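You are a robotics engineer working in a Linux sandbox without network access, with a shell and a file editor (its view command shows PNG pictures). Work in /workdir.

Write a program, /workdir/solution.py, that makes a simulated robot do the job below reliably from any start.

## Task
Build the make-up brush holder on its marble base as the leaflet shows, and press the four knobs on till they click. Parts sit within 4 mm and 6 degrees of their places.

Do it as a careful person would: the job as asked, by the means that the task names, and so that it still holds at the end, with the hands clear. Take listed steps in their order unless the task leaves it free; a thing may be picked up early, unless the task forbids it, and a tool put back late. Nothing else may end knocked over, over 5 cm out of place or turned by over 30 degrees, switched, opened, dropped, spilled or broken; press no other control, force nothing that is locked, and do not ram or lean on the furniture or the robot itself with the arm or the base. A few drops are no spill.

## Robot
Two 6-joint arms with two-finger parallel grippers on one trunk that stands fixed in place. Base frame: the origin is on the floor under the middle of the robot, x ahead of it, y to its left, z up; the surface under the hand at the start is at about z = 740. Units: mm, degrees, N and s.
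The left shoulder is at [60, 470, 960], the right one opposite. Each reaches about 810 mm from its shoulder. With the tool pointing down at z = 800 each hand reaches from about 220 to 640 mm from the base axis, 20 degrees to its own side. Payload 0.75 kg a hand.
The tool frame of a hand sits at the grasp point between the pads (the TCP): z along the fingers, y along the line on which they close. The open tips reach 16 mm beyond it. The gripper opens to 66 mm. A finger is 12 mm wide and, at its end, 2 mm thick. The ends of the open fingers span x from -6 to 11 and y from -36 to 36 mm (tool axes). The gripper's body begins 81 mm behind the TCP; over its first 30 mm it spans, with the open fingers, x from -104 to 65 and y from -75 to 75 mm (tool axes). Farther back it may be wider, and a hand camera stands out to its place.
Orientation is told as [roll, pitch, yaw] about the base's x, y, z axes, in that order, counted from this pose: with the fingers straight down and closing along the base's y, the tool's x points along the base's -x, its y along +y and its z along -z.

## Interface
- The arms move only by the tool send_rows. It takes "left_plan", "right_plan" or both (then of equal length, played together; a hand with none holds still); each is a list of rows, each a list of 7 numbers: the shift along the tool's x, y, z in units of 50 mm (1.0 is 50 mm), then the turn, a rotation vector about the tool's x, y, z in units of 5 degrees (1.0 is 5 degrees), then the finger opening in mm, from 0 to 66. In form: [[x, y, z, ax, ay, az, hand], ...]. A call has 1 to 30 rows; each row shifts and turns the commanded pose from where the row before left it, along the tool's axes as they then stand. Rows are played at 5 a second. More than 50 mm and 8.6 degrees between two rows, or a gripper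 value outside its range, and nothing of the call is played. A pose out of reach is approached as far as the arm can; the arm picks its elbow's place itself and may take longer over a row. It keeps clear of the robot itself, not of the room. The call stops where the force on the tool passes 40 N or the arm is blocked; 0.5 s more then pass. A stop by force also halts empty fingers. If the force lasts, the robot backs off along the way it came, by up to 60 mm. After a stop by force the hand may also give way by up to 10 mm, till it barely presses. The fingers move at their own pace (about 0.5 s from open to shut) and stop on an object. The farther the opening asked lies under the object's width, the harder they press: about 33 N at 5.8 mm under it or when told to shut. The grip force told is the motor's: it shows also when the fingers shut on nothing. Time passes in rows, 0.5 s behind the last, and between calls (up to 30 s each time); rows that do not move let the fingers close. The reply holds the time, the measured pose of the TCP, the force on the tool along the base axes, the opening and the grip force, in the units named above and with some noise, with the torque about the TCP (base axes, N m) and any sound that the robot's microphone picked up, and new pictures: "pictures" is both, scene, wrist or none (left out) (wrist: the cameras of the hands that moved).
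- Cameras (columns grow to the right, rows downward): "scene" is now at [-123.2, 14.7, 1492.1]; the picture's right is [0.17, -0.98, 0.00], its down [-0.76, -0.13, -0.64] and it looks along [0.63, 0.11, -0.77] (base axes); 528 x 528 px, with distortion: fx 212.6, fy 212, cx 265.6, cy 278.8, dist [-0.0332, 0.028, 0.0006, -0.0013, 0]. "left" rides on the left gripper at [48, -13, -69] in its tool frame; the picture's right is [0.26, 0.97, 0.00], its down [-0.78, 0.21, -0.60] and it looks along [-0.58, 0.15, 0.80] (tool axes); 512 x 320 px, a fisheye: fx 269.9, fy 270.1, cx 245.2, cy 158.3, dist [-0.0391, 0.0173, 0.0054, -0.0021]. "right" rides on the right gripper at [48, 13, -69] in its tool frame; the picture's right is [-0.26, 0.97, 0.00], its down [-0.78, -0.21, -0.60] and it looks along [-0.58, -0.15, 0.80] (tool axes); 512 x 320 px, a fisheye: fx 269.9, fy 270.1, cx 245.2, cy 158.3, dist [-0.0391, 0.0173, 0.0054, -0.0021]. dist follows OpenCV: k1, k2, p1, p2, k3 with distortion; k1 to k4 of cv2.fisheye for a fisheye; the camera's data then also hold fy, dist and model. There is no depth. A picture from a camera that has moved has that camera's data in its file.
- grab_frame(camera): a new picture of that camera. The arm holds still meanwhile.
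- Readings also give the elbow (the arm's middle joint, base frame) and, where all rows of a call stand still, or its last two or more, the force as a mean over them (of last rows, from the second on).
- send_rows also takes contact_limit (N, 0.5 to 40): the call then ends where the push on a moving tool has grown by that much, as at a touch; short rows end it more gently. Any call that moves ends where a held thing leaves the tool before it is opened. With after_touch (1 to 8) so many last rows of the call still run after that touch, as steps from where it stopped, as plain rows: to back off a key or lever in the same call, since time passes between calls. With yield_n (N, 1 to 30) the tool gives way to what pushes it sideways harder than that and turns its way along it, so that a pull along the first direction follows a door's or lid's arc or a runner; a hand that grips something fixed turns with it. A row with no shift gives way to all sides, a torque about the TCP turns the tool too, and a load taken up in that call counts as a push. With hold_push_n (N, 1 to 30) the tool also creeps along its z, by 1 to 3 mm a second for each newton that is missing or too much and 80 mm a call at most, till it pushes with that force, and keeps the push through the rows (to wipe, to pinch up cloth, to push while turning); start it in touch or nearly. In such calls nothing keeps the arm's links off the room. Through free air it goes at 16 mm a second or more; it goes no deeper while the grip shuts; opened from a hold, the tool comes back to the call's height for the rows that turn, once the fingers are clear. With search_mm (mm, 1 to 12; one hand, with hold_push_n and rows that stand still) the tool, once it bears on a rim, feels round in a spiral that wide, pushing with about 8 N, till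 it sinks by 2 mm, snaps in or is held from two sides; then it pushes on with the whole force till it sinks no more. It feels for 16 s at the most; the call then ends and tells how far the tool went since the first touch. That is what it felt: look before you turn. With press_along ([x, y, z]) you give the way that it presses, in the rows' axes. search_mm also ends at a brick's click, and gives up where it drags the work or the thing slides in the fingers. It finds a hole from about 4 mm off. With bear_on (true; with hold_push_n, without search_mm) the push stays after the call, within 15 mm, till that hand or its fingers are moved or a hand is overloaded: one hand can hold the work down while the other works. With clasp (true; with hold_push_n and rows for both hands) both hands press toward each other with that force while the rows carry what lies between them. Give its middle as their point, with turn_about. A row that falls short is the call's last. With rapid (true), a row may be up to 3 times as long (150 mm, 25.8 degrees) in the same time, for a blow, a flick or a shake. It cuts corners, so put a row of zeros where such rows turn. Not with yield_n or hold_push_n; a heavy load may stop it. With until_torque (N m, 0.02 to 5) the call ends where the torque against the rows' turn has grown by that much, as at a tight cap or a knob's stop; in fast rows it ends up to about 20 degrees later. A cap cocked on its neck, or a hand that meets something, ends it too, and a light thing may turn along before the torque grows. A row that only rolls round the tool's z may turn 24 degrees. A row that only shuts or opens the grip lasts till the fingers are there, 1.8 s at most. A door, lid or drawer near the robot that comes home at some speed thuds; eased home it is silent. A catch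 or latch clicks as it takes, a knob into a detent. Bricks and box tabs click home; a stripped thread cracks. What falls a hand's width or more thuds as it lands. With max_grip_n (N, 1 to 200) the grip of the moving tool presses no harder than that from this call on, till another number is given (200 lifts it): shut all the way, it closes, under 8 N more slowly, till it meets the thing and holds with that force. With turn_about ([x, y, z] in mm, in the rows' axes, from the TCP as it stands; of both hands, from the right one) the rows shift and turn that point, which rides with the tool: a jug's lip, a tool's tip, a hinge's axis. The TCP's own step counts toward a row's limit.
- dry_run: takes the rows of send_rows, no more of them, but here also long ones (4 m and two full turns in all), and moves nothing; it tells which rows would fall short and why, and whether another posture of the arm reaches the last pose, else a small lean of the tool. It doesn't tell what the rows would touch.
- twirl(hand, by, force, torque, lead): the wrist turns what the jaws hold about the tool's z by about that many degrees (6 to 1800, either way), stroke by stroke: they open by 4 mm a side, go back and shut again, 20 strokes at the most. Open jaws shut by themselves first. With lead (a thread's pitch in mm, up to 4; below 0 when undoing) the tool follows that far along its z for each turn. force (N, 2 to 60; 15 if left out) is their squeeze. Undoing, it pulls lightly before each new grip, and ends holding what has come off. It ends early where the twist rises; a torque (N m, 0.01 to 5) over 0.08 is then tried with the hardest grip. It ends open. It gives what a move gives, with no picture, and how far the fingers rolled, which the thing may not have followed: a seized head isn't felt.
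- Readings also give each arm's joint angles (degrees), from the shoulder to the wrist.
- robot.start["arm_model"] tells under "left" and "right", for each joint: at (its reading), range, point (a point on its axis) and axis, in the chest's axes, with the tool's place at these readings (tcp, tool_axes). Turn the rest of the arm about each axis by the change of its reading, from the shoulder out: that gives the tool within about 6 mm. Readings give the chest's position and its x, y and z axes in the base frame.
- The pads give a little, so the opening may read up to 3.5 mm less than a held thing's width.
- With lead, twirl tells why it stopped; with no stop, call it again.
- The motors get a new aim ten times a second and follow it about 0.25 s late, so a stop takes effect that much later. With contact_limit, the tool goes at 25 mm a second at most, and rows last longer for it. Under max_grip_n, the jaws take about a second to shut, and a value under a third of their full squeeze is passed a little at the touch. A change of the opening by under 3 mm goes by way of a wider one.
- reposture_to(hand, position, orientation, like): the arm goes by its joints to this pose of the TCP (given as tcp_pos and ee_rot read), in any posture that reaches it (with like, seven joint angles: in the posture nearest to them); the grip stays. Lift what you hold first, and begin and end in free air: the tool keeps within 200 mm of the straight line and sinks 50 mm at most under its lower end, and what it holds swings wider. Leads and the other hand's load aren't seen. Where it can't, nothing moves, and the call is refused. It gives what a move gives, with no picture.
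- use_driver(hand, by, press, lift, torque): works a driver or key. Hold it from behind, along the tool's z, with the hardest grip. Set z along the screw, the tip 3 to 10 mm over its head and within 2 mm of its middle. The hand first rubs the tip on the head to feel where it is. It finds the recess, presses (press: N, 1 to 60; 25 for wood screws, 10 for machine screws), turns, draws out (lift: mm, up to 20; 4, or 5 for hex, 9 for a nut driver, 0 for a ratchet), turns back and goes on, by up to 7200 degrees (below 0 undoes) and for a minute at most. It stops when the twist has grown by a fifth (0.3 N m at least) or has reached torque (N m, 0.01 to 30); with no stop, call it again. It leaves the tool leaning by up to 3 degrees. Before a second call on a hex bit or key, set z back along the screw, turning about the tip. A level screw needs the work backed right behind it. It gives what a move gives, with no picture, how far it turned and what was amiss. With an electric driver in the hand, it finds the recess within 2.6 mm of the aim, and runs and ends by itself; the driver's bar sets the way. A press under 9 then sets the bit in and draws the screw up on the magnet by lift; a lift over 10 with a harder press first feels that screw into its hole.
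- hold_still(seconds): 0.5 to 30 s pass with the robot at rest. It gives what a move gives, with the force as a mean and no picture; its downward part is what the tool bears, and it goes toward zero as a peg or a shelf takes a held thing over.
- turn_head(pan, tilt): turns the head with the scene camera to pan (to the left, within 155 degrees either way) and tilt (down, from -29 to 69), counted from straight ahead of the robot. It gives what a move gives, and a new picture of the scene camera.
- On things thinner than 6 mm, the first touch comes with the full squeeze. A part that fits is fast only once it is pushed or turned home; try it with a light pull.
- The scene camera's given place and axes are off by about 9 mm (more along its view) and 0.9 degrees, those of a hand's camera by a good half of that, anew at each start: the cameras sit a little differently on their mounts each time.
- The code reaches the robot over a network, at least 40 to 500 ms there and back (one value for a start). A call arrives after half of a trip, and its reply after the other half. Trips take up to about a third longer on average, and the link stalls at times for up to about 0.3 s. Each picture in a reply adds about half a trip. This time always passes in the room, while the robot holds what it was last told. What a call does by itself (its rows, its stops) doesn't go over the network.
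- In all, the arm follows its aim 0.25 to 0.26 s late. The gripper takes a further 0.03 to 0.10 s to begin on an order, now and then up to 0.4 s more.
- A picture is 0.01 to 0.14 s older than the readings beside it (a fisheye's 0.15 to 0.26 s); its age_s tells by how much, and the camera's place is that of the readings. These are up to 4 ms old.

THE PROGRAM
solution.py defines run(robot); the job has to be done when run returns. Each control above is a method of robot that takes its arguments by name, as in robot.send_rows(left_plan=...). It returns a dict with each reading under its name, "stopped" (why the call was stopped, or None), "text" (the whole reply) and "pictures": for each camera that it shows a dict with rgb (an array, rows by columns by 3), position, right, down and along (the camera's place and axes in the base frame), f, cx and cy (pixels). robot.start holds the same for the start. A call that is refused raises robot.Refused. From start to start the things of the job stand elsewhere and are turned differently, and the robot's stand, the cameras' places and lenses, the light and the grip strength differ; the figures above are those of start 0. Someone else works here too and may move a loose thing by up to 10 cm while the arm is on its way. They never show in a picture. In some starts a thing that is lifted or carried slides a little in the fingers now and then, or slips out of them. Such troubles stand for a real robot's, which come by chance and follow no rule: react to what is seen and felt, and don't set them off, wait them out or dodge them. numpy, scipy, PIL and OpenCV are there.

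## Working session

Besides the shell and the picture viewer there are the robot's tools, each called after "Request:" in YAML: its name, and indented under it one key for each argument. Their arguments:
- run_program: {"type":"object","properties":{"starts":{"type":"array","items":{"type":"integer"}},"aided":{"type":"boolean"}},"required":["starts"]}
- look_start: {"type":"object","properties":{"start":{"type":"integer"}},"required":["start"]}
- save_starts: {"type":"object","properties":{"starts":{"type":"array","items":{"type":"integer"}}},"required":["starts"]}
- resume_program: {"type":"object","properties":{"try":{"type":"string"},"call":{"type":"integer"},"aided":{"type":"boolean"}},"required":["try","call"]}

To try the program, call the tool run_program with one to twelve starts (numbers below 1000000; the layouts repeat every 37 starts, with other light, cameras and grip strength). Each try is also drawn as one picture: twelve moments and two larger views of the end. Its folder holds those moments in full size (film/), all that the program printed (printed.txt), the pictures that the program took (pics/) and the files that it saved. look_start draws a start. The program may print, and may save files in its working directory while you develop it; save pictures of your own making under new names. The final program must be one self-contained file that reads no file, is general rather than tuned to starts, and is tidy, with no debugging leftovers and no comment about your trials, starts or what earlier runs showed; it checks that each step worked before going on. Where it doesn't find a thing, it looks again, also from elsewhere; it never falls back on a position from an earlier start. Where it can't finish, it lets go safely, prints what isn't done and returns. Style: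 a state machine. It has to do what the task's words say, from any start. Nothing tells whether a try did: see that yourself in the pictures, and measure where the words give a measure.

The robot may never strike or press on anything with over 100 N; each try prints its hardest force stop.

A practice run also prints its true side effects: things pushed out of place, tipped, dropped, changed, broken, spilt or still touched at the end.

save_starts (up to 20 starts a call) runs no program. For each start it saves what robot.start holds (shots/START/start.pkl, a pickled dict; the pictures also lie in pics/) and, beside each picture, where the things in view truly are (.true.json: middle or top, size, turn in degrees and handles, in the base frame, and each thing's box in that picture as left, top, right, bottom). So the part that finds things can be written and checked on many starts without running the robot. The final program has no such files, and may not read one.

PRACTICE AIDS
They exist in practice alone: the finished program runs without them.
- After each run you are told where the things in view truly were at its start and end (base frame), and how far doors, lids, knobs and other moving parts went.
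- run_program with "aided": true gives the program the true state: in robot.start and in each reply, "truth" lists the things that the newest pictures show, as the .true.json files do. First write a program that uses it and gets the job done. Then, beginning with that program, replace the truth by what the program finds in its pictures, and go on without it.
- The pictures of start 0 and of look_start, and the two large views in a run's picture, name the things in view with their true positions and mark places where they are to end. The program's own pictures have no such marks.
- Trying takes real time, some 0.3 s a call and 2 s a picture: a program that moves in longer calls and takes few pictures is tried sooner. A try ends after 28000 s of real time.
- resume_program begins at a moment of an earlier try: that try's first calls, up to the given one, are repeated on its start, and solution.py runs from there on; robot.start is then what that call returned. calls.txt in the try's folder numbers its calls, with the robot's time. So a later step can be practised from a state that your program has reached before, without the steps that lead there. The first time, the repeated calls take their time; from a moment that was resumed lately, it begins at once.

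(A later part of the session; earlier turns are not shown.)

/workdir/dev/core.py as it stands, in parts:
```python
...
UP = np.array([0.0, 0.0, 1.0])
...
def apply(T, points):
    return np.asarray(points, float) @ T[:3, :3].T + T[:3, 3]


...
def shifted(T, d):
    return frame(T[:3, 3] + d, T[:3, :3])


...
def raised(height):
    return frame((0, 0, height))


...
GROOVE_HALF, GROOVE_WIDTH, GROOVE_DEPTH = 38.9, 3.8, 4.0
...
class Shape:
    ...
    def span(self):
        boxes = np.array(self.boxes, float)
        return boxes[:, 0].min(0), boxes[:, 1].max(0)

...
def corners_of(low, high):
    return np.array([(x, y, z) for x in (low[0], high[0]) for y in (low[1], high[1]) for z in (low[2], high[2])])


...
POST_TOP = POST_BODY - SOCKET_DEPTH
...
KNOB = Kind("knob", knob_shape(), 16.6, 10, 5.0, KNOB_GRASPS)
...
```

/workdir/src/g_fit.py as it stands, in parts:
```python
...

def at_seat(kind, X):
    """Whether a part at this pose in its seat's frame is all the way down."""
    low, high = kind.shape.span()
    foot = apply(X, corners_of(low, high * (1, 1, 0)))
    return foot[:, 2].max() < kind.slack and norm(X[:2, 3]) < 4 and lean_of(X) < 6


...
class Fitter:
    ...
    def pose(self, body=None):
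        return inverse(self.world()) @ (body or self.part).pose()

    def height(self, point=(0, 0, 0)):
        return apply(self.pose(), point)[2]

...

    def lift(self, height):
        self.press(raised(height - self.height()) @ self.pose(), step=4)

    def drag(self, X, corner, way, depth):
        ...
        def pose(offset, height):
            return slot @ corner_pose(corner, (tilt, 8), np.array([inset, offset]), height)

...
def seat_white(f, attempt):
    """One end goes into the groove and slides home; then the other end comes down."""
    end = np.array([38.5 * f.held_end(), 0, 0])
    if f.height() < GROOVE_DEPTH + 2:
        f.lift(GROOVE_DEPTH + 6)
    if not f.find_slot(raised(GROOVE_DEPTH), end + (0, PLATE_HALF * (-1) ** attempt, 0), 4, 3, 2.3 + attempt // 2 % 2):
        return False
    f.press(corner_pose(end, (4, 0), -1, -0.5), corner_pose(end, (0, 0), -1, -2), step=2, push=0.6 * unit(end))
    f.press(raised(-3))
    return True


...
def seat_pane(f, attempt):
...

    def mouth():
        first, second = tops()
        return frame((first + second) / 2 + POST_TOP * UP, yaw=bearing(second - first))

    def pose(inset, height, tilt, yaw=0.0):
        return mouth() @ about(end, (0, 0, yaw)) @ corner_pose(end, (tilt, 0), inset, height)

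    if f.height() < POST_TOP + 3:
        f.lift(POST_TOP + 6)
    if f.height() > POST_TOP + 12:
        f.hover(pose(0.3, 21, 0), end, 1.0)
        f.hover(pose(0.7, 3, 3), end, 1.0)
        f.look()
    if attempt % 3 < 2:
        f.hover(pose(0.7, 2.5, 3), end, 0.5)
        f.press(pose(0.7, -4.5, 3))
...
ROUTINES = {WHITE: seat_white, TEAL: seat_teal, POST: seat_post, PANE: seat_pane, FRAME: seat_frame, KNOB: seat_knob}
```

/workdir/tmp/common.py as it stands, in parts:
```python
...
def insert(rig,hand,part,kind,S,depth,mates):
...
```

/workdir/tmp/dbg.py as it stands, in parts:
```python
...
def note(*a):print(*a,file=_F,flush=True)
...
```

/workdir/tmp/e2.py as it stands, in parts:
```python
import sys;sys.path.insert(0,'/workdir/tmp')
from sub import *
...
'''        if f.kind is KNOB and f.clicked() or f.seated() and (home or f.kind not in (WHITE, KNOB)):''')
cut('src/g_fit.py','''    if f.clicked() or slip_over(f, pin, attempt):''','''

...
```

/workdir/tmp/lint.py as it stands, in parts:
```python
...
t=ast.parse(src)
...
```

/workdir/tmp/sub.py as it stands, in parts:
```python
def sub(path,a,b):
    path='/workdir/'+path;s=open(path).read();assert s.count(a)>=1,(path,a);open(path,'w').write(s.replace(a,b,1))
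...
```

```bash
cd /workdir; cat > tmp/e3.py <<'E'
import sys;sys.path.insert(0,'/workdir/tmp')
from sub import *
sub('src/g_fit.py','''def at_seat(kind, X):
    """Whether a part at this pose in its seat's frame is all the way down."""
    low, high = kind.shape.span()
    foot = apply(X, corners_of(low, high * (1, 1, 0)))
    return foot[:, 2].max() < kind.slack''','''def foot_heights(kind, X):
    low, high = kind.shape.span()
    return apply(X, corners_of(low, high * (1, 1, 0)))[:, 2]


def at_seat(kind, X):
    """Whether a part at this pose in its seat's frame is all the way down."""
    return foot_heights(kind, X).max() < kind.slack''')
sub('src/g_fit.py','''    def lift(self, height):
        self.press(raised(height - self.height()) @ self.pose(), step=4)
''','''    def lowest(self):
        return foot_heights(self.kind, self.pose()).min()

    def lift(self, height):
        self.press(raised(height - self.lowest()) @ self.pose(), step=4)
''')
sub('src/g_fit.py','if f.height() < GROOVE_DEPTH + 2:','if f.lowest() < GROOVE_DEPTH + 1:')
sub('src/g_fit.py','if f.height() < POST_TOP + 3:','if f.lowest() < POST_TOP + 1:')
E
python tmp/e3.py; python tmp/lint.py; cat > tmp/x_unclick.py <<'E'
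_sk=seat_knob
def _soft(f,attempt):
    if sum(isinstance(t,Part) and t.kind is KNOB and t.seat is not None for t in f.rig.things)<3 or attempt:return _sk(f,attempt)
    note('SABOTAGE: no press')
    press=f.press
    def gentle(*poses,**k):
        if 'push' in k:return
        press(*[shifted(X,(max(X[2,3],3.6)-X[2,3])*UP) for X in poses],**k)
    f.press=gentle
    try:return _sk(f,attempt)
    finally:del f.press
ROUTINES[KNOB]=_soft
E
python dev/build.py tmp/dbg.py tmp/x_unclick.py; python -c "import solution"; rm -f log.txt; cp -r src /tmp/src_031
```

```text
(no output)
```

Request:
run_program:
  starts: [69,108,151,188,145,107,112,116,124,126,129,165]

```text
start 69: the program ran to its end; ended at 941 s after 544 calls; force stops 0; side effects: none; picture: runs/031_start69/film.png
truly, at the start (base frame, mm): marble base middle [381.0, 126.0, 748.0], turned -128.0 degrees; pink pane middle [479.0, 456.0, 795.0], turned 3.0 degrees; pink pane middle [481.0, 416.0, 795.0], turned 3.0 degrees; pink pane middle [483.0, 376.0, 795.0], turned 3.0 degrees; pink pane middle [485.0, 336.0, 795.0], turned 3.0 degrees; white divider middle [487.0, 297.0, 793.0], turned 3.0 degrees; teal divider middle [489.0, 257.0, 793.0], turned 3.0 degrees; grooved post middle [447.0, -37.0, 808.0], turned -97.0 degrees; grooved post middle [440.0, -92.0, 808.0], turned -97.0 degrees; grooved post middle [433.0, -148.0, 808.0], turned -97.0 degrees; grooved post middle [427.0, -204.0, 808.0], turned -97.0 degrees; top frame middle [344.0, -54.0, 764.0], turned -97.0 degrees; pearl knob middle [535.0, -180.0, 749.0], turned 109.0 degrees; pearl knob middle [425.0, -258.0, 749.0], turned 177.0 degrees; pearl knob middle [555.0, -47.0, 749.0], turned -12.0 degrees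; pearl knob middle [316.0, -362.0, 749.0], turned -14.0 degrees
truly, at the end (base frame, mm): marble base middle [285.0, 115.0, 748.0], turned -111.0 degrees; pink pane middle [244.0, 132.0, 799.0], turned -111.0 degrees; pink pane middle [301.0, 156.0, 799.0], turned -22.0 degrees; pink pane middle [269.0, 74.0, 799.0], turned -21.0 degrees; pink pane middle [327.0, 100.0, 799.0], turned -111.0 degrees; white divider middle [285.0, 115.0, 793.0], turned -21.0 degrees; teal divider middle [285.0, 115.0, 793.0], turned 69.0 degrees; grooved post middle [342.0, 140.0, 801.0], turned -21.0 degrees; grooved post middle [260.0, 172.0, 801.0], turned -21.0 degrees; grooved post middle [228.0, 91.0, 801.0], turned -21.0 degrees; grooved post middle [310.0, 59.0, 801.0], turned 158.0 degrees; top frame middle [285.0, 115.0, 844.0], turned -21.0 degrees; pearl knob middle [260.0, 172.0, 856.0], turned 107.0 degrees; pearl knob middle [310.0, 59.0, 856.0], turned 24.0 degrees; pearl knob middle [342.0, 140.0, 856.0], turned 27.0 degrees; pearl knob middle [228.0, 91.0, 856.0], turned -95.0 degrees
The holder is built.

start 108: the program ran to its end; ended at 991 s after 616 calls; force stops 0; side effects: none; picture: runs/031_start108/film.png
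truly, at the start (base frame, mm): marble base middle [525.0, 224.0, 748.0], turned 11.0 degrees; pink pane middle [375.0, 570.0, 795.0], turned 4.0 degrees; pink pane middle [378.0, 530.0, 795.0], turned 4.0 degrees; pink pane middle [381.0, 490.0, 795.0], turned 4.0 degrees; pink pane middle [384.0, 450.0, 795.0], turned 4.0 degrees; white divider middle [387.0, 411.0, 793.0], turned 4.0 degrees; teal divider middle [390.0, 371.0, 793.0], turned 4.0 degrees; grooved post middle [485.0, 69.0, 808.0], turned -90.0 degrees; grooved post middle [485.0, 13.0, 808.0], turned -90.0 degrees; grooved post middle [485.0, -43.0, 808.0], turned -90.0 degrees; grooved post middle [485.0, -99.0, 808.0], turned -90.0 degrees; top frame middle [385.0, 40.0, 764.0], turned -90.0 degrees; pearl knob middle [289.0, -153.0, 749.0], turned -130.0 degrees; pearl knob middle [563.0, -198.0, 749.0], turned -86.0 degrees; pearl knob middle [384.0, 223.0, 749.0], turned -114.0 degrees; pearl knob middle [513.0, -274.0, 749.0], turned -63.0 degrees
truly, at the end (base frame, mm): marble base middle [280.0, 200.0, 748.0], turned -13.0 degrees; pink pane middle [237.0, 209.0, 799.0], turned -103.0 degrees; pink pane middle [290.0, 242.0, 799.0], turned -13.0 degrees; pink pane middle [271.0, 157.0, 799.0], turned -13.0 degrees; pink pane middle [323.0, 189.0, 799.0], turned -103.0 degrees; white divider middle [280.0, 199.0, 793.0], turned -13.0 degrees; teal divider middle [280.0, 199.0, 793.0], turned 77.0 degrees; grooved post middle [313.0, 147.0, 801.0], turned -103.0 degrees; grooved post middle [332.0, 233.0, 801.0], turned -103.0 degrees; grooved post middle [227.0, 166.0, 801.0], turned -103.0 degrees; grooved post middle [246.0, 253.0, 801.0], turned -102.0 degrees; top frame middle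 [280.0, 199.0, 844.0], turned -13.0 degrees; pearl knob middle [290.0, -154.0, 749.0], turned -129.0 degrees; pearl knob middle [313.0, 147.0, 856.0], turned -69.0 degrees; pearl knob middle [513.0, -274.0, 749.0], turned -63.0 degrees; pane board middle [383.0, 469.0, 752.0], turned -86.0 degrees
Not done (no place from which the right hand can look): knob, knob, knob

start 151: the program ran to its end; ended at 1119 s after 797 calls; force stops 0; side effects: none; picture: runs/031_start151/film.png
truly, at the start (base frame, mm): marble base middle [436.0, 72.0, 748.0], turned -49.0 degrees; pink pane middle [431.0, 402.0, 795.0], turned 2.0 degrees; pink pane middle [432.0, 362.0, 795.0], turned 2.0 degrees; pink pane middle [434.0, 322.0, 795.0], turned 2.0 degrees; pink pane middle [435.0, 282.0, 795.0], turned 2.0 degrees; white divider middle [437.0, 242.0, 793.0], turned 2.0 degrees; teal divider middle [438.0, 202.0, 793.0], turned 2.0 degrees; grooved post middle [535.0, -81.0, 808.0], turned -90.0 degrees; grooved post middle [535.0, -137.0, 808.0], turned -90.0 degrees; grooved post middle [535.0, -193.0, 808.0], turned -90.0 degrees; grooved post middle [535.0, -249.0, 808.0], turned -90.0 degrees; top frame middle [435.0, -110.0, 764.0], turned -90.0 degrees; pearl knob middle [294.0, 110.0, 749.0], turned 92.0 degrees; pearl knob middle [447.0, -299.0, 749.0], turned -44.0 degrees; pearl knob middle [650.0, -65.0, 749.0], turned 28.0 degrees; pearl knob middle [573.0, -41.0, 749.0], turned 112.0 degrees
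truly, at the end (base frame, mm): marble base middle [388.0, 49.0, 748.0], turned -6.0 degrees; pink pane middle [393.0, 92.0, 799.0], turned -6.0 degrees; pink pane middle [345.0, 54.0, 799.0], turned -96.0 degrees; pink pane middle [433.0, 45.0, 799.0], turned -96.0 degrees; pink pane middle [384.0, 5.0, 799.0], turned -6.0 degrees; white divider middle [389.0, 49.0, 793.0], turned -96.0 degrees; teal divider middle [389.0, 49.0, 793.0], turned 173.0 degrees; grooved post middle [349.0, 97.0, 801.0], turned -6.0 degrees; grooved post middle [428.0, 0.0, 801.0], turned -6.0 degrees; grooved post middle [340.0, 10.0, 801.0], turned -6.0 degrees; top frame middle [388.0, 49.0, 844.0], turned -96.0 degrees; pearl knob middle [263.0, 49.0, 749.0], turned -68.0 degrees; pearl knob middle [428.0, 0.0, 856.0], turned -70.0 degrees; pearl knob middle [437.0, 88.0, 856.0], turned 22.0 degrees; pearl knob middle [349.0, 97.0, 856.0], turned -102.0 degrees; pane board middle [435.0, 301.0, 752.0], turned -88.0 degrees
Not done (the knob or its seat is out of reach): knob

start 188: the program ran to its end; ended at 1029 s after 664 calls; force stops 0; side effects: none; picture: runs/031_start188/film.png
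truly, at the start (base frame, mm): marble base middle [436.0, 72.0, 748.0], turned -49.0 degrees; pink pane middle [431.0, 402.0, 795.0], turned 2.0 degrees; pink pane middle [432.0, 362.0, 795.0], turned 2.0 degrees; pink pane middle [434.0, 322.0, 795.0], turned 2.0 degrees; pink pane middle [435.0, 282.0, 795.0], turned 2.0 degrees; white divider middle [437.0, 242.0, 793.0], turned 2.0 degrees; teal divider middle [439.0, 202.0, 793.0], turned 2.0 degrees; grooved post middle [535.0, -81.0, 808.0], turned -90.0 degrees; grooved post middle [535.0, -137.0, 808.0], turned -90.0 degrees; grooved post middle [535.0, -193.0, 808.0], turned -90.0 degrees; grooved post middle [535.0, -249.0, 808.0], turned -90.0 degrees; top frame middle [435.0, -110.0, 764.0], turned -90.0 degrees; pearl knob middle [294.0, 109.0, 749.0], turned 92.0 degrees; pearl knob middle [447.0, -299.0, 749.0], turned -44.0 degrees; pearl knob middle [650.0, -65.0, 749.0], turned 28.0 degrees; pearl knob middle [573.0, -41.0, 749.0], turned 112.0 degrees
truly, at the end (base frame, mm): marble base middle [342.0, 58.0, 748.0], turned -47.0 degrees; pink pane middle [312.0, 91.0, 799.0], turned -137.0 degrees; pink pane middle [375.0, 88.0, 799.0], turned -48.0 degrees; pink pane middle [310.0, 28.0, 799.0], turned -47.0 degrees; pink pane middle [372.0, 26.0, 799.0], turned -137.0 degrees; white divider middle [343.0, 58.0, 793.0], turned -47.0 degrees; teal divider middle [343.0, 58.0, 793.0], turned 43.0 degrees; grooved post middle [345.0, 120.0, 801.0], turned -47.0 degrees; grooved post middle [404.0, 56.0, 801.0], turned -47.0 degrees; grooved post middle [280.0, 61.0, 801.0], turned -47.0 degrees; grooved post middle [339.0, -4.0, 801.0], turned -47.0 degrees; top frame middle [342.0, 58.0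, 844.0], turned -47.0 degrees; pearl knob middle [404.0, 56.0, 856.0], turned 95.0 degrees; pearl knob middle [280.0, 61.0, 856.0], turned -42.0 degrees; pearl knob middle [339.0, -4.0, 856.0], turned 28.0 degrees; pearl knob middle [345.0, 120.0, 856.0], turned -97.0 degrees
The holder is built.

start 145: the program ran to its end; ended at 1456 s after 927 calls; force stops 0; side effects: none; picture: runs/031_start145/film.png
truly, at the start (base frame, mm): marble base middle [525.0, 224.0, 748.0], turned 11.0 degrees; pink pane middle [375.0, 570.0, 795.0], turned 4.0 degrees; pink pane middle [378.0, 530.0, 795.0], turned 4.0 degrees; pink pane middle [381.0, 490.0, 795.0], turned 4.0 degrees; pink pane middle [384.0, 450.0, 795.0], turned 4.0 degrees; white divider middle [387.0, 411.0, 793.0], turned 4.0 degrees; teal divider middle [390.0, 371.0, 793.0], turned 4.0 degrees; grooved post middle [485.0, 69.0, 808.0], turned -90.0 degrees; grooved post middle [485.0, 13.0, 808.0], turned -90.0 degrees; grooved post middle [485.0, -43.0, 808.0], turned -90.0 degrees; grooved post middle [485.0, -99.0, 808.0], turned -90.0 degrees; top frame middle [385.0, 40.0, 764.0], turned -90.0 degrees; pearl knob middle [289.0, -153.0, 749.0], turned -130.0 degrees; pearl knob middle [563.0, -198.0, 749.0], turned -86.0 degrees; pearl knob middle [384.0, 223.0, 749.0], turned -114.0 degrees; pearl knob middle [513.0, -274.0, 749.0], turned -63.0 degrees
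truly, at the end (base frame, mm): marble base middle [278.0, 198.0, 748.0], turned -13.0 degrees; pink pane middle [235.0, 208.0, 799.0], turned -103.0 degrees; pink pane middle [287.0, 241.0, 799.0], turned -13.0 degrees; pink pane middle [268.0, 155.0, 799.0], turned -13.0 degrees; pink pane middle [321.0, 187.0, 799.0], turned -103.0 degrees; white divider middle [278.0, 197.0, 793.0], turned -13.0 degrees; teal divider middle [278.0, 197.0, 793.0], turned 77.0 degrees; grooved post middle [311.0, 145.0, 801.0], turned -103.0 degrees; grooved post middle [331.0, 230.0, 801.0], turned -103.0 degrees; grooved post middle [225.0, 165.0, 801.0], turned -103.0 degrees; grooved post middle [245.0, 251.0, 801.0], turned -103.0 degrees; top frame middle [277.0, 198.0, 844.0], turned -13.0 degrees; pearl knob middle [311.0, 145.0, 856.0], turned 61.0 degrees; pearl knob middle [225.0, 165.0, 856.0], turned -49.0 degrees; pearl knob middle [331.0, 230.0, 856.0], turned -155.0 degrees; pearl knob middle [513.0, -274.0, 749.0], turned -63.0 degrees
Not done (the knob or its seat is out of reach): knob

start 107: the program ran to its end; ended at 996 s after 567 calls; force stops 0; side effects: none; picture: runs/031_start107/film.png
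truly, at the start (base frame, mm): marble base middle [390.0, 122.0, 748.0], turned 153.0 degrees; pink pane middle [478.0, 461.0, 795.0], turned 22.0 degrees; pink pane middle [493.0, 424.0, 795.0], turned 22.0 degrees; pink pane middle [508.0, 387.0, 795.0], turned 22.0 degrees; pink pane middle [523.0, 350.0, 795.0], turned 22.0 degrees; white divider middle [539.0, 314.0, 793.0], turned 22.0 degrees; teal divider middle [554.0, 276.0, 793.0], turned 22.0 degrees; grooved post middle [585.0, -31.0, 808.0], turned -90.0 degrees; grooved post middle [585.0, -87.0, 808.0], turned -90.0 degrees; grooved post middle [585.0, -143.0, 808.0], turned -90.0 degrees; grooved post middle [585.0, -199.0, 808.0], turned -90.0 degrees; top frame middle [485.0, -60.0, 764.0], turned -90.0 degrees; pearl knob middle [353.0, -20.0, 749.0], turned -120.0 degrees; pearl knob middle [442.0, -151.0, 758.0], turned -53.0 degrees; pearl knob middle [531.0, -324.0, 749.0], turned -27.0 degrees; pearl knob middle [347.0, -189.0, 749.0], turned 8.0 degrees
truly, at the end (base frame, mm): marble base middle [358.0, 94.0, 748.0], turned 156.0 degrees; pink pane middle [318.0, 112.0, 799.0], turned -114.0 degrees; pink pane middle [377.0, 135.0, 799.0], turned -24.0 degrees; pink pane middle [341.0, 54.0, 799.0], turned -24.0 degrees; pink pane middle [399.0, 77.0, 799.0], turned -114.0 degrees; white divider middle [359.0, 94.0, 793.0], turned -24.0 degrees; teal divider middle [358.0, 94.0, 793.0], turned 66.0 degrees; grooved post middle [417.0, 117.0, 801.0], turned -24.0 degrees; grooved post middle [336.0, 153.0, 801.0], turned -24.0 degrees; grooved post middle [381.0, 36.0, 801.0], turned -24.0 degrees; grooved post middle [300.0, 72.0, 801.0], turned -24.0 degrees; top frame middle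 [358.0, 94.0, 844.0], turned -114.0 degrees; pearl knob middle [381.0, 36.0, 856.0], turned -144.0 degrees; pearl knob middle [417.0, 117.0, 856.0], turned 23.0 degrees; pearl knob middle [300.0, 72.0, 856.0], turned -31.0 degrees; pearl knob middle [336.0, 153.0, 856.0], turned -75.0 degrees
The holder is built.

start 112: the program ran to its end; ended at 809 s after 554 calls; force stops 0; side effects: none; picture: runs/031_start112/film.png
truly, at the start (base frame, mm): marble base middle [406.0, 120.0, 748.0], turned 126.0 degrees; pink pane middle [372.0, 460.0, 795.0], turned 8.0 degrees; pink pane middle [377.0, 420.0, 795.0], turned 8.0 degrees; pink pane middle [382.0, 381.0, 795.0], turned 8.0 degrees; pink pane middle [388.0, 341.0, 795.0], turned 8.0 degrees; white divider middle [393.0, 301.0, 793.0], turned 8.0 degrees; teal divider middle [399.0, 262.0, 793.0], turned 8.0 degrees; grooved post middle [490.0, -28.0, 808.0], turned -89.0 degrees; grooved post middle [490.0, -84.0, 808.0], turned -89.0 degrees; grooved post middle [491.0, -140.0, 808.0], turned -89.0 degrees; grooved post middle [491.0, -196.0, 808.0], turned -89.0 degrees; top frame middle [390.0, -58.0, 764.0], turned -89.0 degrees; pearl knob middle [328.0, -193.0, 758.0], turned 70.0 degrees; pearl knob middle [275.0, -149.0, 749.0], turned -21.0 degrees; pearl knob middle [673.0, -137.0, 749.0], turned -178.0 degrees; pane board middle [385.0, 360.0, 752.0], turned -82.0 degrees
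truly, at the end (base frame, mm): marble base middle [300.0, 106.0, 748.0], turned 153.0 degrees; pink pane middle [261.0, 126.0, 799.0], turned -117.0 degrees; pink pane middle [320.0, 145.0, 799.0], turned -27.0 degrees; pink pane middle [280.0, 66.0, 799.0], turned -28.0 degrees; pink pane middle [339.0, 86.0, 799.0], turned -117.0 degrees; white divider middle [301.0, 105.0, 793.0], turned -27.0 degrees; teal divider middle [300.0, 105.0, 793.0], turned -117.0 degrees; grooved post middle [281.0, 165.0, 801.0], turned -27.0 degrees; grooved post middle [359.0, 125.0, 801.0], turned -28.0 degrees; grooved post middle [241.0, 87.0, 801.0], turned -27.0 degrees; grooved post middle [319.0, 47.0, 801.0], turned -117.0 degrees; top frame middle [300.0, 105.0, 844.0], turned -117.0 degrees; pearl knob middle [359.0, 125.0, 856.0], turned 164.0 degrees; pearl knob middle [241.0, 87.0, 856.0], turned -107.0 degrees; pearl knob middle [319.0, 47.0, 856.0], turned 177.0 degrees; pearl knob middle [281.0, 165.0, 856.0], turned -163.0 degrees
The holder is built.

start 116: the program ran to its end; ended at 929 s after 583 calls; force stops 0; side effects: none; picture: runs/031_start116/film.png
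truly, at the start (base frame, mm): marble base middle [350.0, 122.0, 748.0], turned 35.0 degrees; pink pane middle [482.0, 454.0, 795.0], turned 2.0 degrees; pink pane middle [484.0, 414.0, 795.0], turned 2.0 degrees; pink pane middle [486.0, 375.0, 795.0], turned 2.0 degrees; pink pane middle [487.0, 335.0, 795.0], turned 2.0 degrees; white divider middle [489.0, 295.0, 793.0], turned 2.0 degrees; teal divider middle [491.0, 255.0, 793.0], turned 2.0 degrees; grooved post middle [535.0, -31.0, 808.0], turned -90.0 degrees; grooved post middle [535.0, -87.0, 808.0], turned -90.0 degrees; grooved post middle [535.0, -143.0, 808.0], turned -90.0 degrees; grooved post middle [535.0, -199.0, 808.0], turned -90.0 degrees; top frame middle [435.0, -60.0, 764.0], turned -90.0 degrees; pearl knob middle [615.0, -181.0, 749.0], turned -158.0 degrees; pearl knob middle [484.0, -307.0, 749.0], turned -168.0 degrees; pearl knob middle [598.0, -4.0, 749.0], turned -140.0 degrees; pane board middle [487.0, 353.0, 752.0], turned -88.0 degrees
truly, at the end (base frame, mm): marble base middle [316.0, 70.0, 748.0], turned 36.0 degrees; pink pane middle [291.0, 106.0, 799.0], turned -144.0 degrees; pink pane middle [352.0, 96.0, 799.0], turned -54.0 degrees; pink pane middle [281.0, 44.0, 799.0], turned -55.0 degrees; pink pane middle [342.0, 35.0, 799.0], turned -144.0 degrees; white divider middle [316.0, 70.0, 793.0], turned -54.0 degrees; teal divider middle [316.0, 70.0, 793.0], turned 36.0 degrees; grooved post middle [326.0, 132.0, 801.0], turned -54.0 degrees; grooved post middle [255.0, 80.0, 801.0], turned -54.0 degrees; grooved post middle [306.0, 9.0, 801.0], turned -144.0 degrees; top frame middle [316.0, 71.0, 844.0], turned -54.0 degrees; pearl knob middle [326.0, 132.0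, 856.0], turned -93.0 degrees; pearl knob middle [255.0, 80.0, 856.0], turned -143.0 degrees; pearl knob middle [306.0, 9.0, 856.0], turned -114.0 degrees; pearl knob middle [378.0, 60.0, 856.0], turned 80.0 degrees; pane board middle [487.0, 353.0, 752.0], turned -88.0 degrees
The holder is built.

start 124: the program ran to its end; ended at 1196 s after 664 calls; force stops 0; side effects: none; picture: runs/031_start124/film.png
truly, at the start (base frame, mm): marble base middle [399.0, 74.0, 748.0], turned -116.0 degrees; pink pane middle [395.0, 413.0, 795.0], turned 12.0 degrees; pink pane middle [403.0, 374.0, 795.0], turned 12.0 degrees; pink pane middle [412.0, 335.0, 795.0], turned 12.0 degrees; pink pane middle [421.0, 296.0, 795.0], turned 12.0 degrees; white divider middle [429.0, 257.0, 793.0], turned 12.0 degrees; teal divider middle [438.0, 218.0, 793.0], turned 12.0 degrees; grooved post middle [535.0, -81.0, 808.0], turned -90.0 degrees; grooved post middle [535.0, -137.0, 808.0], turned -90.0 degrees; grooved post middle [535.0, -193.0, 808.0], turned -90.0 degrees; grooved post middle [535.0, -249.0, 808.0], turned -90.0 degrees; top frame middle [435.0, -110.0, 764.0], turned -90.0 degrees; pearl knob middle [296.0, -209.0, 749.0], turned -103.0 degrees; pearl knob middle [340.0, -246.0, 749.0], turned 106.0 degrees; pane board middle [417.0, 314.0, 752.0], turned -78.0 degrees; post board middle [463.0, -165.0, 751.0], turned -90.0 degrees
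truly, at the end (base frame, mm): marble base middle [369.0, 68.0, 748.0], turned -115.0 degrees; pink pane middle [330.0, 87.0, 799.0], turned -115.0 degrees; pink pane middle [388.0, 107.0, 799.0], turned -25.0 degrees; pink pane middle [351.0, 28.0, 799.0], turned -25.0 degrees; pink pane middle [410.0, 49.0, 799.0], turned -115.0 degrees; white divider middle [370.0, 67.0, 793.0], turned -25.0 degrees; teal divider middle [369.0, 67.0, 793.0], turned 65.0 degrees; grooved post middle [428.0, 89.0, 801.0], turned -25.0 degrees; grooved post middle [348.0, 126.0, 801.0], turned -25.0 degrees; grooved post middle [390.0, 9.0, 801.0], turned -26.0 degrees; grooved post middle [311.0, 47.0, 801.0], turned -115.0 degrees; top frame middle [369.0, 68.0, 844.0], turned -115.0 degrees; pearl knob middle [428.0, 89.0, 856.0], turned -136.0 degrees; pearl knob middle [311.0, 47.0, 856.0], turned -140.0 degrees; pearl knob middle [348.0, 126.0, 856.0], turned -167.0 degrees; pearl knob middle [390.0, 9.0, 856.0], turned 80.0 degrees
The holder is built.

start 126: the program ran to its end; ended at 855 s after 585 calls; force stops 0; side effects: none; picture: runs/031_start126/film.png
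truly, at the start (base frame, mm): marble base middle [459.0, 75.0, 748.0], turned -79.0 degrees; pink pane middle [426.0, 401.0, 795.0], turned 20.0 degrees; pink pane middle [440.0, 364.0, 795.0], turned 20.0 degrees; pink pane middle [453.0, 326.0, 795.0], turned 20.0 degrees; pink pane middle [467.0, 288.0, 795.0], turned 20.0 degrees; white divider middle [480.0, 251.0, 793.0], turned 20.0 degrees; teal divider middle [494.0, 213.0, 793.0], turned 20.0 degrees; grooved post middle [516.0, -78.0, 808.0], turned -89.0 degrees; grooved post middle [516.0, -134.0, 808.0], turned -89.0 degrees; grooved post middle [517.0, -190.0, 808.0], turned -89.0 degrees; grooved post middle [517.0, -246.0, 808.0], turned -89.0 degrees; top frame middle [416.0, -108.0, 764.0], turned -89.0 degrees; pearl knob middle [505.0, -357.0, 749.0], turned -1.0 degrees; pearl knob middle [291.0, -311.0, 749.0], turned 0.0 degrees; pearl knob middle [601.0, 76.0, 749.0], turned 161.0 degrees; pearl knob middle [631.0, -138.0, 749.0], turned 8.0 degrees
truly, at the end (base frame, mm): marble base middle [334.0, 43.0, 748.0], turned -77.0 degrees; pink pane middle [324.0, 86.0, 799.0], turned 13.0 degrees; pink pane middle [291.0, 34.0, 799.0], turned -77.0 degrees; pink pane middle [378.0, 53.0, 799.0], turned 103.0 degrees; pink pane middle [345.0, 1.0, 799.0], turned -167.0 degrees; white divider middle [334.0, 43.0, 793.0], turned -77.0 degrees; teal divider middle [334.0, 43.0, 793.0], turned -167.0 degrees; grooved post middle [367.0, 96.0, 801.0], turned 13.0 degrees; grooved post middle [281.0, 76.0, 801.0], turned 13.0 degrees; grooved post middle [387.0, 11.0, 801.0], turned -77.0 degrees; grooved post middle [302.0, -9.0, 801.0], turned -77.0 degrees; top frame middle [334.0, 44.0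, 844.0], turned 103.0 degrees; pearl knob middle [302.0, -9.0, 856.0], turned 53.0 degrees; pearl knob middle [281.0, 76.0, 856.0], turned -67.0 degrees; pearl knob middle [387.0, 11.0, 856.0], turned 94.0 degrees; pearl knob middle [367.0, 96.0, 856.0], turned 20.0 degrees
The holder is built.

start 129: the program ran to its end; ended at 869 s after 607 calls; force stops 0; side effects: none; picture: runs/031_start129/film.png
truly, at the start (base frame, mm): marble base middle [557.0, 82.0, 748.0], turned 177.0 degrees; pink pane middle [440.0, 419.0, 795.0], turned -4.0 degrees; pink pane middle [437.0, 379.0, 795.0], turned -4.0 degrees; pink pane middle [435.0, 339.0, 795.0], turned -4.0 degrees; pink pane middle [432.0, 299.0, 795.0], turned -4.0 degrees; white divider middle [429.0, 259.0, 793.0], turned -4.0 degrees; teal divider middle [426.0, 219.0, 793.0], turned -4.0 degrees; grooved post middle [483.0, -70.0, 808.0], turned -83.0 degrees; grooved post middle [490.0, -126.0, 808.0], turned -83.0 degrees; grooved post middle [498.0, -181.0, 808.0], turned -83.0 degrees; grooved post middle [505.0, -237.0, 808.0], turned -83.0 degrees; top frame middle [388.0, -112.0, 764.0], turned -83.0 degrees; pearl knob middle [304.0, -336.0, 749.0], turned -169.0 degrees; pearl knob middle [457.0, -187.0, 758.0], turned 118.0 degrees; pearl knob middle [393.0, -222.0, 758.0], turned 159.0 degrees; pane board middle [433.0, 318.0, 752.0], turned -94.0 degrees
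truly, at the end (base frame, mm): marble base middle [345.0, 44.0, 748.0], turned 179.0 degrees; pink pane middle [346.0, 88.0, 799.0], turned -1.0 degrees; pink pane middle [302.0, 45.0, 799.0], turned -91.0 degrees; pink pane middle [389.0, 43.0, 799.0], turned -91.0 degrees; pink pane middle [344.0, 0.0, 799.0], turned -2.0 degrees; white divider middle [346.0, 43.0, 793.0], turned -91.0 degrees; teal divider middle [346.0, 44.0, 793.0], turned 179.0 degrees; grooved post middle [390.0, 87.0, 801.0], turned -1.0 degrees; grooved post middle [302.0, 89.0, 801.0], turned -1.0 degrees; grooved post middle [388.0, -1.0, 801.0], turned 89.0 degrees; grooved post middle [301.0, 1.0, 801.0], turned -91.0 degrees; top frame middle [345.0, 43.0, 844.0], turned -2.0 degrees; pearl knob middle [388.0, -1.0, 856.0], turned 49.0 degrees; pearl knob middle [390.0, 87.0, 856.0], turned -163.0 degrees; pearl knob middle [301.0, 1.0, 856.0], turned 32.0 degrees; pearl knob middle [302.0, 89.0, 856.0], turned -148.0 degrees
The holder is built.

start 165: the program ran to its end; ended at 322 s after 150 calls; force stops 0; side effects: none; picture: runs/031_start165/film.png
truly, at the start (base frame, mm): marble base middle [519.0, 119.0, 748.0], turned -71.0 degrees; pink pane middle [414.0, 461.0, 795.0], turned 11.0 degrees; pink pane middle [422.0, 422.0, 795.0], turned 11.0 degrees; pink pane middle [430.0, 383.0, 795.0], turned 11.0 degrees; pink pane middle [437.0, 343.0, 795.0], turned 11.0 degrees; white divider middle [445.0, 304.0, 793.0], turned 11.0 degrees; teal divider middle [453.0, 265.0, 793.0], turned 11.0 degrees; grooved post middle [429.0, -42.0, 808.0], turned -85.0 degrees; grooved post middle [433.0, -98.0, 808.0], turned -85.0 degrees; grooved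 post middle [438.0, -154.0, 808.0], turned -85.0 degrees; grooved post middle [443.0, -209.0, 808.0], turned -85.0 degrees; top frame middle [331.0, -79.0, 764.0], turned -85.0 degrees; pearl knob middle [361.0, 31.0, 749.0], turned -121.0 degrees; pearl knob middle [628.0, -212.0, 749.0], turned -155.0 degrees; pearl knob middle [573.0, -67.0, 749.0], turned 41.0 degrees; pearl knob middle [440.0, -337.0, 749.0], turned 139.0 degrees
truly, at the end (base frame, mm): marble base middle [282.0, 73.0, 748.0], turned -74.0 degrees; pink pane middle [414.0, 461.0, 795.0], turned 11.0 degrees; pink pane middle [422.0, 422.0, 795.0], turned 11.0 degrees; pink pane middle [430.0, 383.0, 795.0], turned 11.0 degrees; pink pane middle [437.0, 343.0, 795.0], turned 11.0 degrees; white divider middle [445.0, 304.0, 793.0], turned 11.0 degrees; teal divider middle [453.0, 265.0, 793.0], turned 11.0 degrees; grooved post middle [429.0, -42.0, 808.0], turned -85.0 degrees; grooved post middle [433.0, -98.0, 808.0], turned -85.0 degrees; grooved post middle [438.0, -154.0, 808.0], turned -85.0 degrees; grooved post middle [443.0, -209.0, 808.0], turned -85.0 degrees; top frame middle [331.0, -79.0, 764.0], turned -85.0 degrees; pearl knob middle [213.0, -77.0, 749.0], turned -2.0 degrees; pearl knob middle [628.0, -212.0, 749.0], turned -155.0 degrees; pearl knob middle [573.0, -67.0, 749.0], turned 41.0 degrees; pearl knob middle [440.0, -337.0, 749.0], turned 139.0 degrees
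Not done (the white divider was not found): white divider, teal divider, post, post, post, post, pink pane, pink pane, pink pane, pink pane, top frame, knob, knob, knob, knob
```

```bash
cd /workdir; python tmp/s.py 031 | cut -c1-260 | head -70; echo; sed -n 1,200p runs/031_start165/log.txt | cut -c1-230 | grep -v "== survey\|== place_base\|note_knobs" | head -60
```

```text
031_start69 slide W1 T1 P1 P1 P1 P1 p1 p1 p1 p1 F1 K1 K1 <knob may lie on its side>@461 study:90 K1 K1 END 941s
031_start107 slide mv W1 T1 P1 P1 P1 P1 p1 p1 p1 p1 F1 K1 < knob is not where it should be>@462 K1 K1 K1 END 996s
031_start108 < knob is not where it should be>@59 mv slide W1 T1 P4 P1 P1 P1 p1 p1 p1 p1 F1 mv < marble base is not where it should be>@550 K1 <knob may lie on its side>@576 study:90 <no place from which right hand can look>@601++++++ END 991s
031_start112 slide W2 T1 P1 P1 P1 P1 p1 p1 p1 p1 F1 K1 K1 < knob is not where it should be>@480 K1 K1 END 809s
031_start116 slide W1 T1 P3 P1 P2 P1 p1 p1 p1 p1 F1 K1 K1 WEAK@519 K1 K1 END 928s
031_start124 slide W1 T1 P1 P1 P1 P1 p1 p1 p3 p3 F1 < knob is not where it should be>@468 <knob or its seat is out of reach>@473+ K1 K1 K1 <a part was not found>@606 K1 END 1196s
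031_start126 slide W1 T1 P2 P1 P1 P1 p1 p1 p1 p1 F1 K1 K1 K1 K1 END 854s
031_start129 slide W2 T1 P5 P1 P1 P1 p1 p1 p1 p1 F1 K1 K1 K1 K2 END 869s
031_start145 mv slide W1 T1 P1 P1 P1 P1 p1 p1 p1 p1 F1 <knob may lie on its side>@447 study:90 K1 K1 <knob may lie on its side>@558 study:0 mv K1 <a part was not found>@657+ <knob or its seat is out of reach>@735 <a part was not found>@783++ <knob or its seat 
031_start151 slide slide mv W2 T1 P8 P1 P2 P1 p1 p1 p1 p1 F1 K1 <knob may lie on its side>@594 study:90 mv K1 < knob is not where it should be>@654 <knob or its seat is out of reach>@659+ K1 <a part was not found>@734 <knob or its seat is out of reach>@745+ <a
031_start165 mv <fingers missed marble base>@56 slide < white divider is not where it should be>@86 search hunt- hunt- <white divider was not found>@96 search hunt- hunt- <white divider was not found>@106 search hunt- hunt- <white divider was not found>@116 se
031_start188 mv slide W1 T1 P1 P1 P1 P1 p1 p1 p1 p1 F1 <fingers missed knob>@452 <knob or its seat is out of reach>@455 <knob may lie on its side>@461 study:90 mv K1 K1 K1 <a part was not found>@611 K2 END 1029s

[0 0s] == wake
[10 13s] calibrate left True [-0.7  5.3  1.9] [0.95, 0.95, 0.94, 0.94, 0.94]
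   locate v0 marble base False
   locate v0 board False
   locate v0 rack True l:0.50/31 [383.1 547.  740. ] -166
   locate v1 marble base True l:0.86/49 [512.4 132.4 757. ] -68
   locate v1 board False l!0.00/25 l!0.00/25 l!0.00/25
[24 32s] calibrate right True [-2.8 -2.4  0.7] [0.92, 0.92, 0.92, 0.92, 0.92]
   locate v2 board False r:0.67/37 r:0.68/37 r:0.71/31 r:0.71/32
   locate v3 board True r:0.71/92 [ 440.4 -114.9  740. ] 7
[31 41s] pick knob right [360.6  39.2 740. ] lean 0 tilt 25
       v5 knob  r:0.59/10 r!0.32/13 r!0.30/12 r!0.27/13 r!0.31/13 r!0.30/9; knob  r:0.56/9 r!0.26/14 r!0.34/12 r!0.24/13 r!0.21/16 r!0.29/11;
[46 72s] restage knob [213.9 -72.2 740. ] 0
       v7 marbl  l:0.90/50; marbl  l:0.89/37;
[56 90s] TROUBLE Trouble('the fingers missed the marble base')
[56 90s] == recover
   locate v9 marble base True l:0.89/66 [520.5 126.9 757. ] -70
       v10 marbl  l:0.92/41; marbl  l:0.88/34;
   locate v12 marble base True l:0.89/65 [285.   79.5 757. ] -73
[83 150s] slide_base left goal [270.  70.] -77
[83 150s] == fetch
[83 150s] pick white divider left [399.7 505.3 753.1] lean 0 tilt 0
       v13 white ABSENT l!0.04/14 l!0.29/13;
[86 155s] TROUBLE Gone('the white divider is not where it should be')
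[86 155s] == recover
[86 155s] == search
       v14 teal ABSENT l!0.00/13 l!0.13/11 l!0.03/7 l!0.00/14 l!0.17/11 l!0.03/7; pink  l:0.62/14 l:0.64/6 l:0.65/8; pink  l:0.68/10 l:0.63/5 l:0.59/16; pink  l:0.70/6 l:0.59/5 l:0.61/14; pink  l!0.00/0 l:0.63/5 l:0.65/12; white A
[96 174s] find white divider False [403.  504.4 792.6] [0.0, -0.0, 1.0]
[96 174s] find teal divider False [394.4 543.7 792.7] [0.0, -0.0, 1.0]
[96 174s] TROUBLE Trouble('the white divider was not found')
[96 174s] == recover
[96 174s] == search
       v17 teal ABSENT l!0.00/22 l!0.01/13 l!0.33/22 l!0.00/22 l!0.01/13 l!0.33/22; pink  l:0.58/19 l:0.57/15 l:0.69/12; pink  l:0.75/11 l:0.57/14 l:0.73/5; pink  l!0.00/0 l:0.59/12 l:0.65/4; pink  l!0.00/0 l:0.64/7 l:0.65/4;
[106 203s] find white divider False [403.9 503.9 792.6] [0.0, -0.0, 1.0]
[106 203s] find teal divider False [395.3 543.1 792.6] [0.0, 0.0, 1.0]
[106 203s] TROUBLE Trouble('the white divider was not found')
[106 203s] == recover
[106 203s] == search
       v20 teal ABSENT l!0.01/13 l!0.14/11 l!0.01/11 l!0.01/13 l!0.14/11 l!0.01/11; pink  l:0.62/13 l:0.67/9 l:0.60/7; pink  l:0.69/10 l:0.67/5 l:0.64/14; pink  l:0.67/6 l:0.62/5 l:0.60/14; pink  l!0.00/0 l:0.64/5 l:0.65/12;
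[116 228s] find white divider False [404.1 503.9 792.6] [0.0, -0.0, 1.0]
[116 228s] find teal divider False [395.5 543.1 792.6] [0.0, 0.0, 1.0]
[116 228s] TROUBLE Trouble('the white divider was not found')
[116 228s] == recover
[116 228s] == search
       v23 teal ABSENT l!0.00/22 l!0.01/13 l!0.31/19 l!0.00/22 l!0.01/13 l!0.32/19; pink  l:0.60/19 l:0.55/15 l:0.67/9; pink  l:0.78/11 l:0.56/14 l:0.61/5; pink  l!0.00/0 l:0.60/12 l:0.58/5; pink  l!0.00/0 l:0.64/7 l:0.66/4;
[126 257s] find white divider False [404.2 503.8 792.6] [0.0, -0.0, 1.0]
[126 257s] find teal divider False [395.6 543.1 792.6] [0.0, 0.0, 1.0]
[126 257s] TROUBLE Trouble('the white divider was not found')
[126 257s] == recover
[126 257s] == search
       v26 teal ABSENT l!0.00/13 l!0.14/11 l!0.01/11 l!0.01/13 l!0.14/11 l!0.01/11; pink  l:0.64/13 l:0.66/9 l:0.62/7; pink  l:0.67/10 l:0.69/5 l:0.63/14; pink  l:0.70/6 l:0.62/5 l:0.60/14; pink  l!0.00/0 l:0.63/5 l:0.64/12;
[136 282s] find white divider False [404.2 503.8 792.6] [0.0, -0.0, 1.0]
[136 282s] find teal divider False [395.6 543.1 792.6] [0.0, 0.0, 1.0]
[136 282s] TROUBLE Trouble('the white divider was not found')
[136 282s] == recover
[136 282s] == search
       v29 teal ABSENT l!0.00/22 l!0.01/13 l!0.32/19 l!0.00/22 l!0.01/13 l!0.32/19; pink  l:0.62/19 l:0.56/15 l:0.69/9; pink  l:0.76/11 l:0.57/14 l:0.61/5; pink  l!0.00/0 l:0.61/13 l:0.56/5; pink  l!0.00/0 l:0.62/6 l:0.60/4;
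[146 311s] find white divider False [404.2 503.8 792.6] [0.0, -0.0, 1.0]
[146 311s] find teal divider False [395.6 543.  792.6] [0.0, 0.0, 1.0]
[146 311s] TROUBLE Trouble('the white divider was not found')
```

```bash
cd /workdir; cat src/ca_find.py; grep -h "locate v. rack" runs/02[79]_*/log.txt runs/031*/log.txt | cut -c4-90
```

```text
# ---------------------------------------------------------------- finding things by their colours

TABLE_CELLS = np.concatenate(np.meshgrid(np.arange(150, 800, 8.0), np.arange(-600, 600, 8.0), [TABLE_Z]), -1)


def ramp(x, zero, one):
    return np.clip((x - zero) / (one - zero), 0, 1)


class Colours:
    """A picture's pixels sorted by colour, reckoned from the table's wood as that camera shows it."""

    def __init__(self, view, woods):
        self.view = view
        logs = np.log(cv2.GaussianBlur(view.image, (0, 0), 0.7) + 6)
        if view.camera not in woods:
            uv = view.pixels(TABLE_CELLS[20:-20, 20:-12])
            woods[view.camera] = np.median(sample(logs, uv)[sample(view.hidden, uv, True, 1) == 0], 0)
        red, light, blue = np.moveaxis(logs - woods[view.camera], -1, 0)
        red, blue = red - light, blue - light
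        grey = ramp(abs(red + 0.18), 0.17, 0.09) * ramp(blue, 0.08, 0.17)
        maps = [ramp(blue, -0.12, -0.26), ramp(red, 0.0, 0.1) * ramp(blue, 0.08, 0.17), ramp(red, -0.26, -0.4), grey,
                grey * ramp(light, -0.1, 0.2), ramp(np.hypot(red, blue), 0.12, 0.08) * ramp(light, -0.6, -0.4)]
        self.maps = np.dstack(maps) * (view.hidden == 0)[..., None]
        self.glare = (light > 0.15) & (red < -0.04)
        self.smooth = np.dstack([cv2.GaussianBlur(m, (0, 0), 1.3) for m in maps])

    def read(self, points, tints):
        """How much each point shows its colour, and whether it is in the picture."""
        u, v, inside = self.view.cells(points)
        return self.smooth[v, u, tints], inside & (self.view.hidden[v, u] == 0)

    def score(self, dots, places):
        """From 0 to 1, how well the dots match at each place (x, y, yaw)."""
        xy = places[:, :1] + 1j * places[:, 1:2] + np.exp(1j * RAD * places[:, 2:]) * (dots[:, 0] + 1j * dots[:, 1])
        points = np.stack([xy.real, xy.imag, np.broadcast_to(dots[:, 2], xy.shape)], -1)
        values, seen = self.read(points, dots[:, 3].astype(int))
        weights = dots[:, 4]
        match = np.where(seen, values, np.where(weights > 0, 0.45, 0.25)) @ weights
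        return match / weights[weights > 0].sum()

    def shows(self, body):
        """Whether the picture has the body's colour where it should be; None if that place is hidden."""
        dots = body.shape.dots[body.shape.dots[:, 4] > 0]
        points = apply(body.pose(), dots[:, :3])
        values, seen = self.read(points, np.where(dots[:, 3] == PALE, GREY, dots[:, 3]).astype(int))
        seen &= ~blocked(self.view.camera.place(), points, [b for b in self.view.bodies if b is not body])
        return bool(values[seen].mean() > 0.3) if seen.sum() > 1 else None

    def seeds(self, dots, count):
        """Random places that put one of the dots on a pixel of its colour."""
        rng, C, places = self.view.rng, self.view.camera.pose(), [np.zeros((0, 3))]
        marks = dots[dots[:, 4] > 0]
        for tint in np.unique(marks[:, 3]):
            pixels = np.argwhere(self.maps[..., int(tint)] > 0.5)[:, ::-1]
            if len(pixels):
                dot = rng.choice(marks[marks[:, 3] == tint], count)
                ray = rays(self.view.pic, rng.choice(pixels, count)) @ C[:3, :3].T
                hit = C[:3, 3] + ray * ((dot[:, 2] - C[2, 3]) / np.minimum(ray[:, 2], -0.01))[:, None]
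                yaw = rng.uniform(-180, 180, count)
                xy = hit[:, 0] + 1j * hit[:, 1] - np.exp(1j * RAD * yaw) * (dot[:, 0] + 1j * dot[:, 1])
                places.append(np.c_[xy.real, xy.imag, yaw])
        return np.concatenate(places)

    def spot(self, dots, allowed, least):
        """The distinct places (x, y, yaw) at which the dots match, best first."""
        places = self.seeds(dots, 16000)
        places = places[(abs(places[:, :2] - (520, 0)) < (380, 640)).all(1)]
        places = (places if allowed is None else places[allowed(places)])[:12000]
        places = distinct(places[np.argsort(-self.score(dots, places))][:1500], 12.0, 60)
        if not len(places):
            return places
        for width in (8.0, 6.0, 4.0, 3.0, 2.0, 1.0):
            steps = self.view.rng.normal(0, width, (16, 3)) * (1, 1, 0.7) * (np.arange(16) > 0)[:, None]
            tried = places[:, None] + steps
            scores = self.score(dots, tried.reshape(-1, 3)).reshape(-1, 16)
            places, best = tried[np.arange(len(places)), scores.argmax(1)], scores.max(1)
        return distinct(places[np.argsort(-best)][:(best > least).sum()], 16.0, 12)

    def knobs(self, shape):
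        """The places (x, y) of small pale things with no pale thing beside them."""
        return self.spot(shape.dots + (0, 0, TABLE_Z + 3, 0, 0), None, 0.88)[:, :2]

    def table(self):
        """Points of bare table."""
        values, seen = self.read(TABLE_CELLS, WOOD)
        bare = cv2.morphologyEx((seen & (values > 0.7)).astype(np.uint8), cv2.MORPH_OPEN, np.ones((5, 5), np.uint8))
        return TABLE_CELLS[bare > 0][:, :2]


def distinct(places, apart, most):
    kept = []
    while len(places) and len(kept) < most:
        kept.append(places[0])
        places = places[np.linalg.norm(places[:, :2] - places[0, :2], axis=1) > apart]
    return np.reshape(kept, (-1, 3))


def locate(colours, body, members, height=0.0, allowed=None):
    """Finds a thing that stands on the table by its colours, then by the edges of it and of what it holds."""
    view, belief = colours.view, body.belief
    pieces = [(body.shape.dots, np.eye(4))] + [(member.shape.dots, member.local) for member in members]
    dots = np.concatenate([np.c_[apply(raised(TABLE_Z + height) @ T, d[:, :3]), d[:, 3:]] for d, T in pieces])
    edged = [piece for piece in (body, *members) if len(piece.shape.rows)]
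    before, saved = (body.parent, body.placed, view.bodies), belief.save()
    view.bodies = list({*view.bodies, body, *members})
    for x, y, yaw in colours.spot(dots, allowed, 0.6)[:4]:
        body.put(None, frame((x, y, TABLE_Z + height), yaw=yaw), [4, 4, 0.4, 0.15, 0.15, 2.5])
        if view.fit(edged, need=0.42, least=0.25 * body_share(edged)):
            if body in edged or sum(colours.shows(member) is True for member in members) >= 0.6 * len(members):
                return True
        belief.restore(saved)
    body.parent, body.placed, view.bodies = before
    return False


def body_share(bodies):
    """The weight of edges that a clear view of the bodies would give."""
    return sum(0.4 * body.shape.rows[:, 18].sum() for body in bodies)
locate v0 rack False
locate v1 rack False l!0.41/23
locate v2 rack False
locate v3 rack False
locate v4 rack False
locate v5 rack False
locate v6 rack False
locate v7 rack True l!0.42/37 l:0.43/36 [526.1 218.2 740. ] 11
locate v0 rack True l:0.50/37 [440.4 209.8 740. ] -2
locate v0 rack True l:0.57/45 [441.9 219.5 740. ] -10
locate v0 rack True l:0.52/45 [404.9 254.4 740. ] 6
locate v0 rack True l:0.66/62 [324.8 203.6 740. ] 4
locate v0 rack True l:0.56/57 [336.5 228.2 740. ] -2
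locate v0 rack True l:0.59/47 [488.  212.9 740. ] 19
locate v0 rack True l:0.57/47 [498.8 261.2 740. ] 7
locate v0 rack False
locate v1 rack False
locate v2 rack False
locate v3 rack False
locate v4 rack False
locate v5 rack False
locate v6 rack False
locate v7 rack True l:0.57/28 [562.6 270.6 740.1] 21
locate v0 rack True l:0.44/38 [388.4 373.9 740. ] 7
locate v0 rack True l:0.51/45 [450.7 200.1 740. ] 16
locate v0 rack True l:0.51/48 [506.1 225.9 740. ] -7
locate v0 rack True l:0.55/39 [384.2 373.8 740. ] 7
locate v0 rack True l:0.50/37 [443.8 210.4 740. ] -2
locate v0 rack True l:0.48/37 [438.6 200.9 740. ] 3
locate v0 rack True l:0.57/57 [332.  227.7 740. ] -3
locate v0 rack True l:0.57/46 [498.1 260.8 740. ] 7
locate v0 rack True l:0.44/39 [388.7 373.7 740. ] 7
locate v0 rack True l:0.52/48 [505.8 225.4 740. ] -7
locate v0 rack True l:0.57/47 [497.8 262.2 740. ] 7
locate v0 rack True l:0.48/49 [549.  271.4 740. ] 22
locate v0 rack True l:0.60/40 [390.1 374.  740. ] 7
locate v0 rack True l:0.53/35 [450.4 200.6 740. ] 16
locate v0 rack True l:0.53/48 [512.6 225.7 740. ] -7
locate v0 rack True l:0.52/47 [552.8 267.7 740. ] 24
locate v0 rack True l:0.55/39 [385.3 373.9 740. ] 7
locate v0 rack True l:0.56/57 [402.8 254.  740. ] 5
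locate v0 rack True l:0.51/45 [489.9 236.1 740. ] 2
locate v0 rack True l:0.49/37 [438.6 206.8 740. ] 13
locate v0 rack True l:0.56/46 [494. 215. 740.] 20
locate v0 rack True l:0.59/44 [431.9 231.2 740. ] 0
locate v0 rack True l:0.51/39 [390.4 374.6 740. ] 7
locate v0 rack True l:0.48/37 [437.  200.3 740. ] 2
locate v0 rack True l:0.50/31 [383.1 547.  740. ] -166
locate v0 rack True l:0.55/32 [440.8 192.1 740. ] 2
locate v0 rack True l:0.57/47 [497.5 262.6 740. ] 7
```

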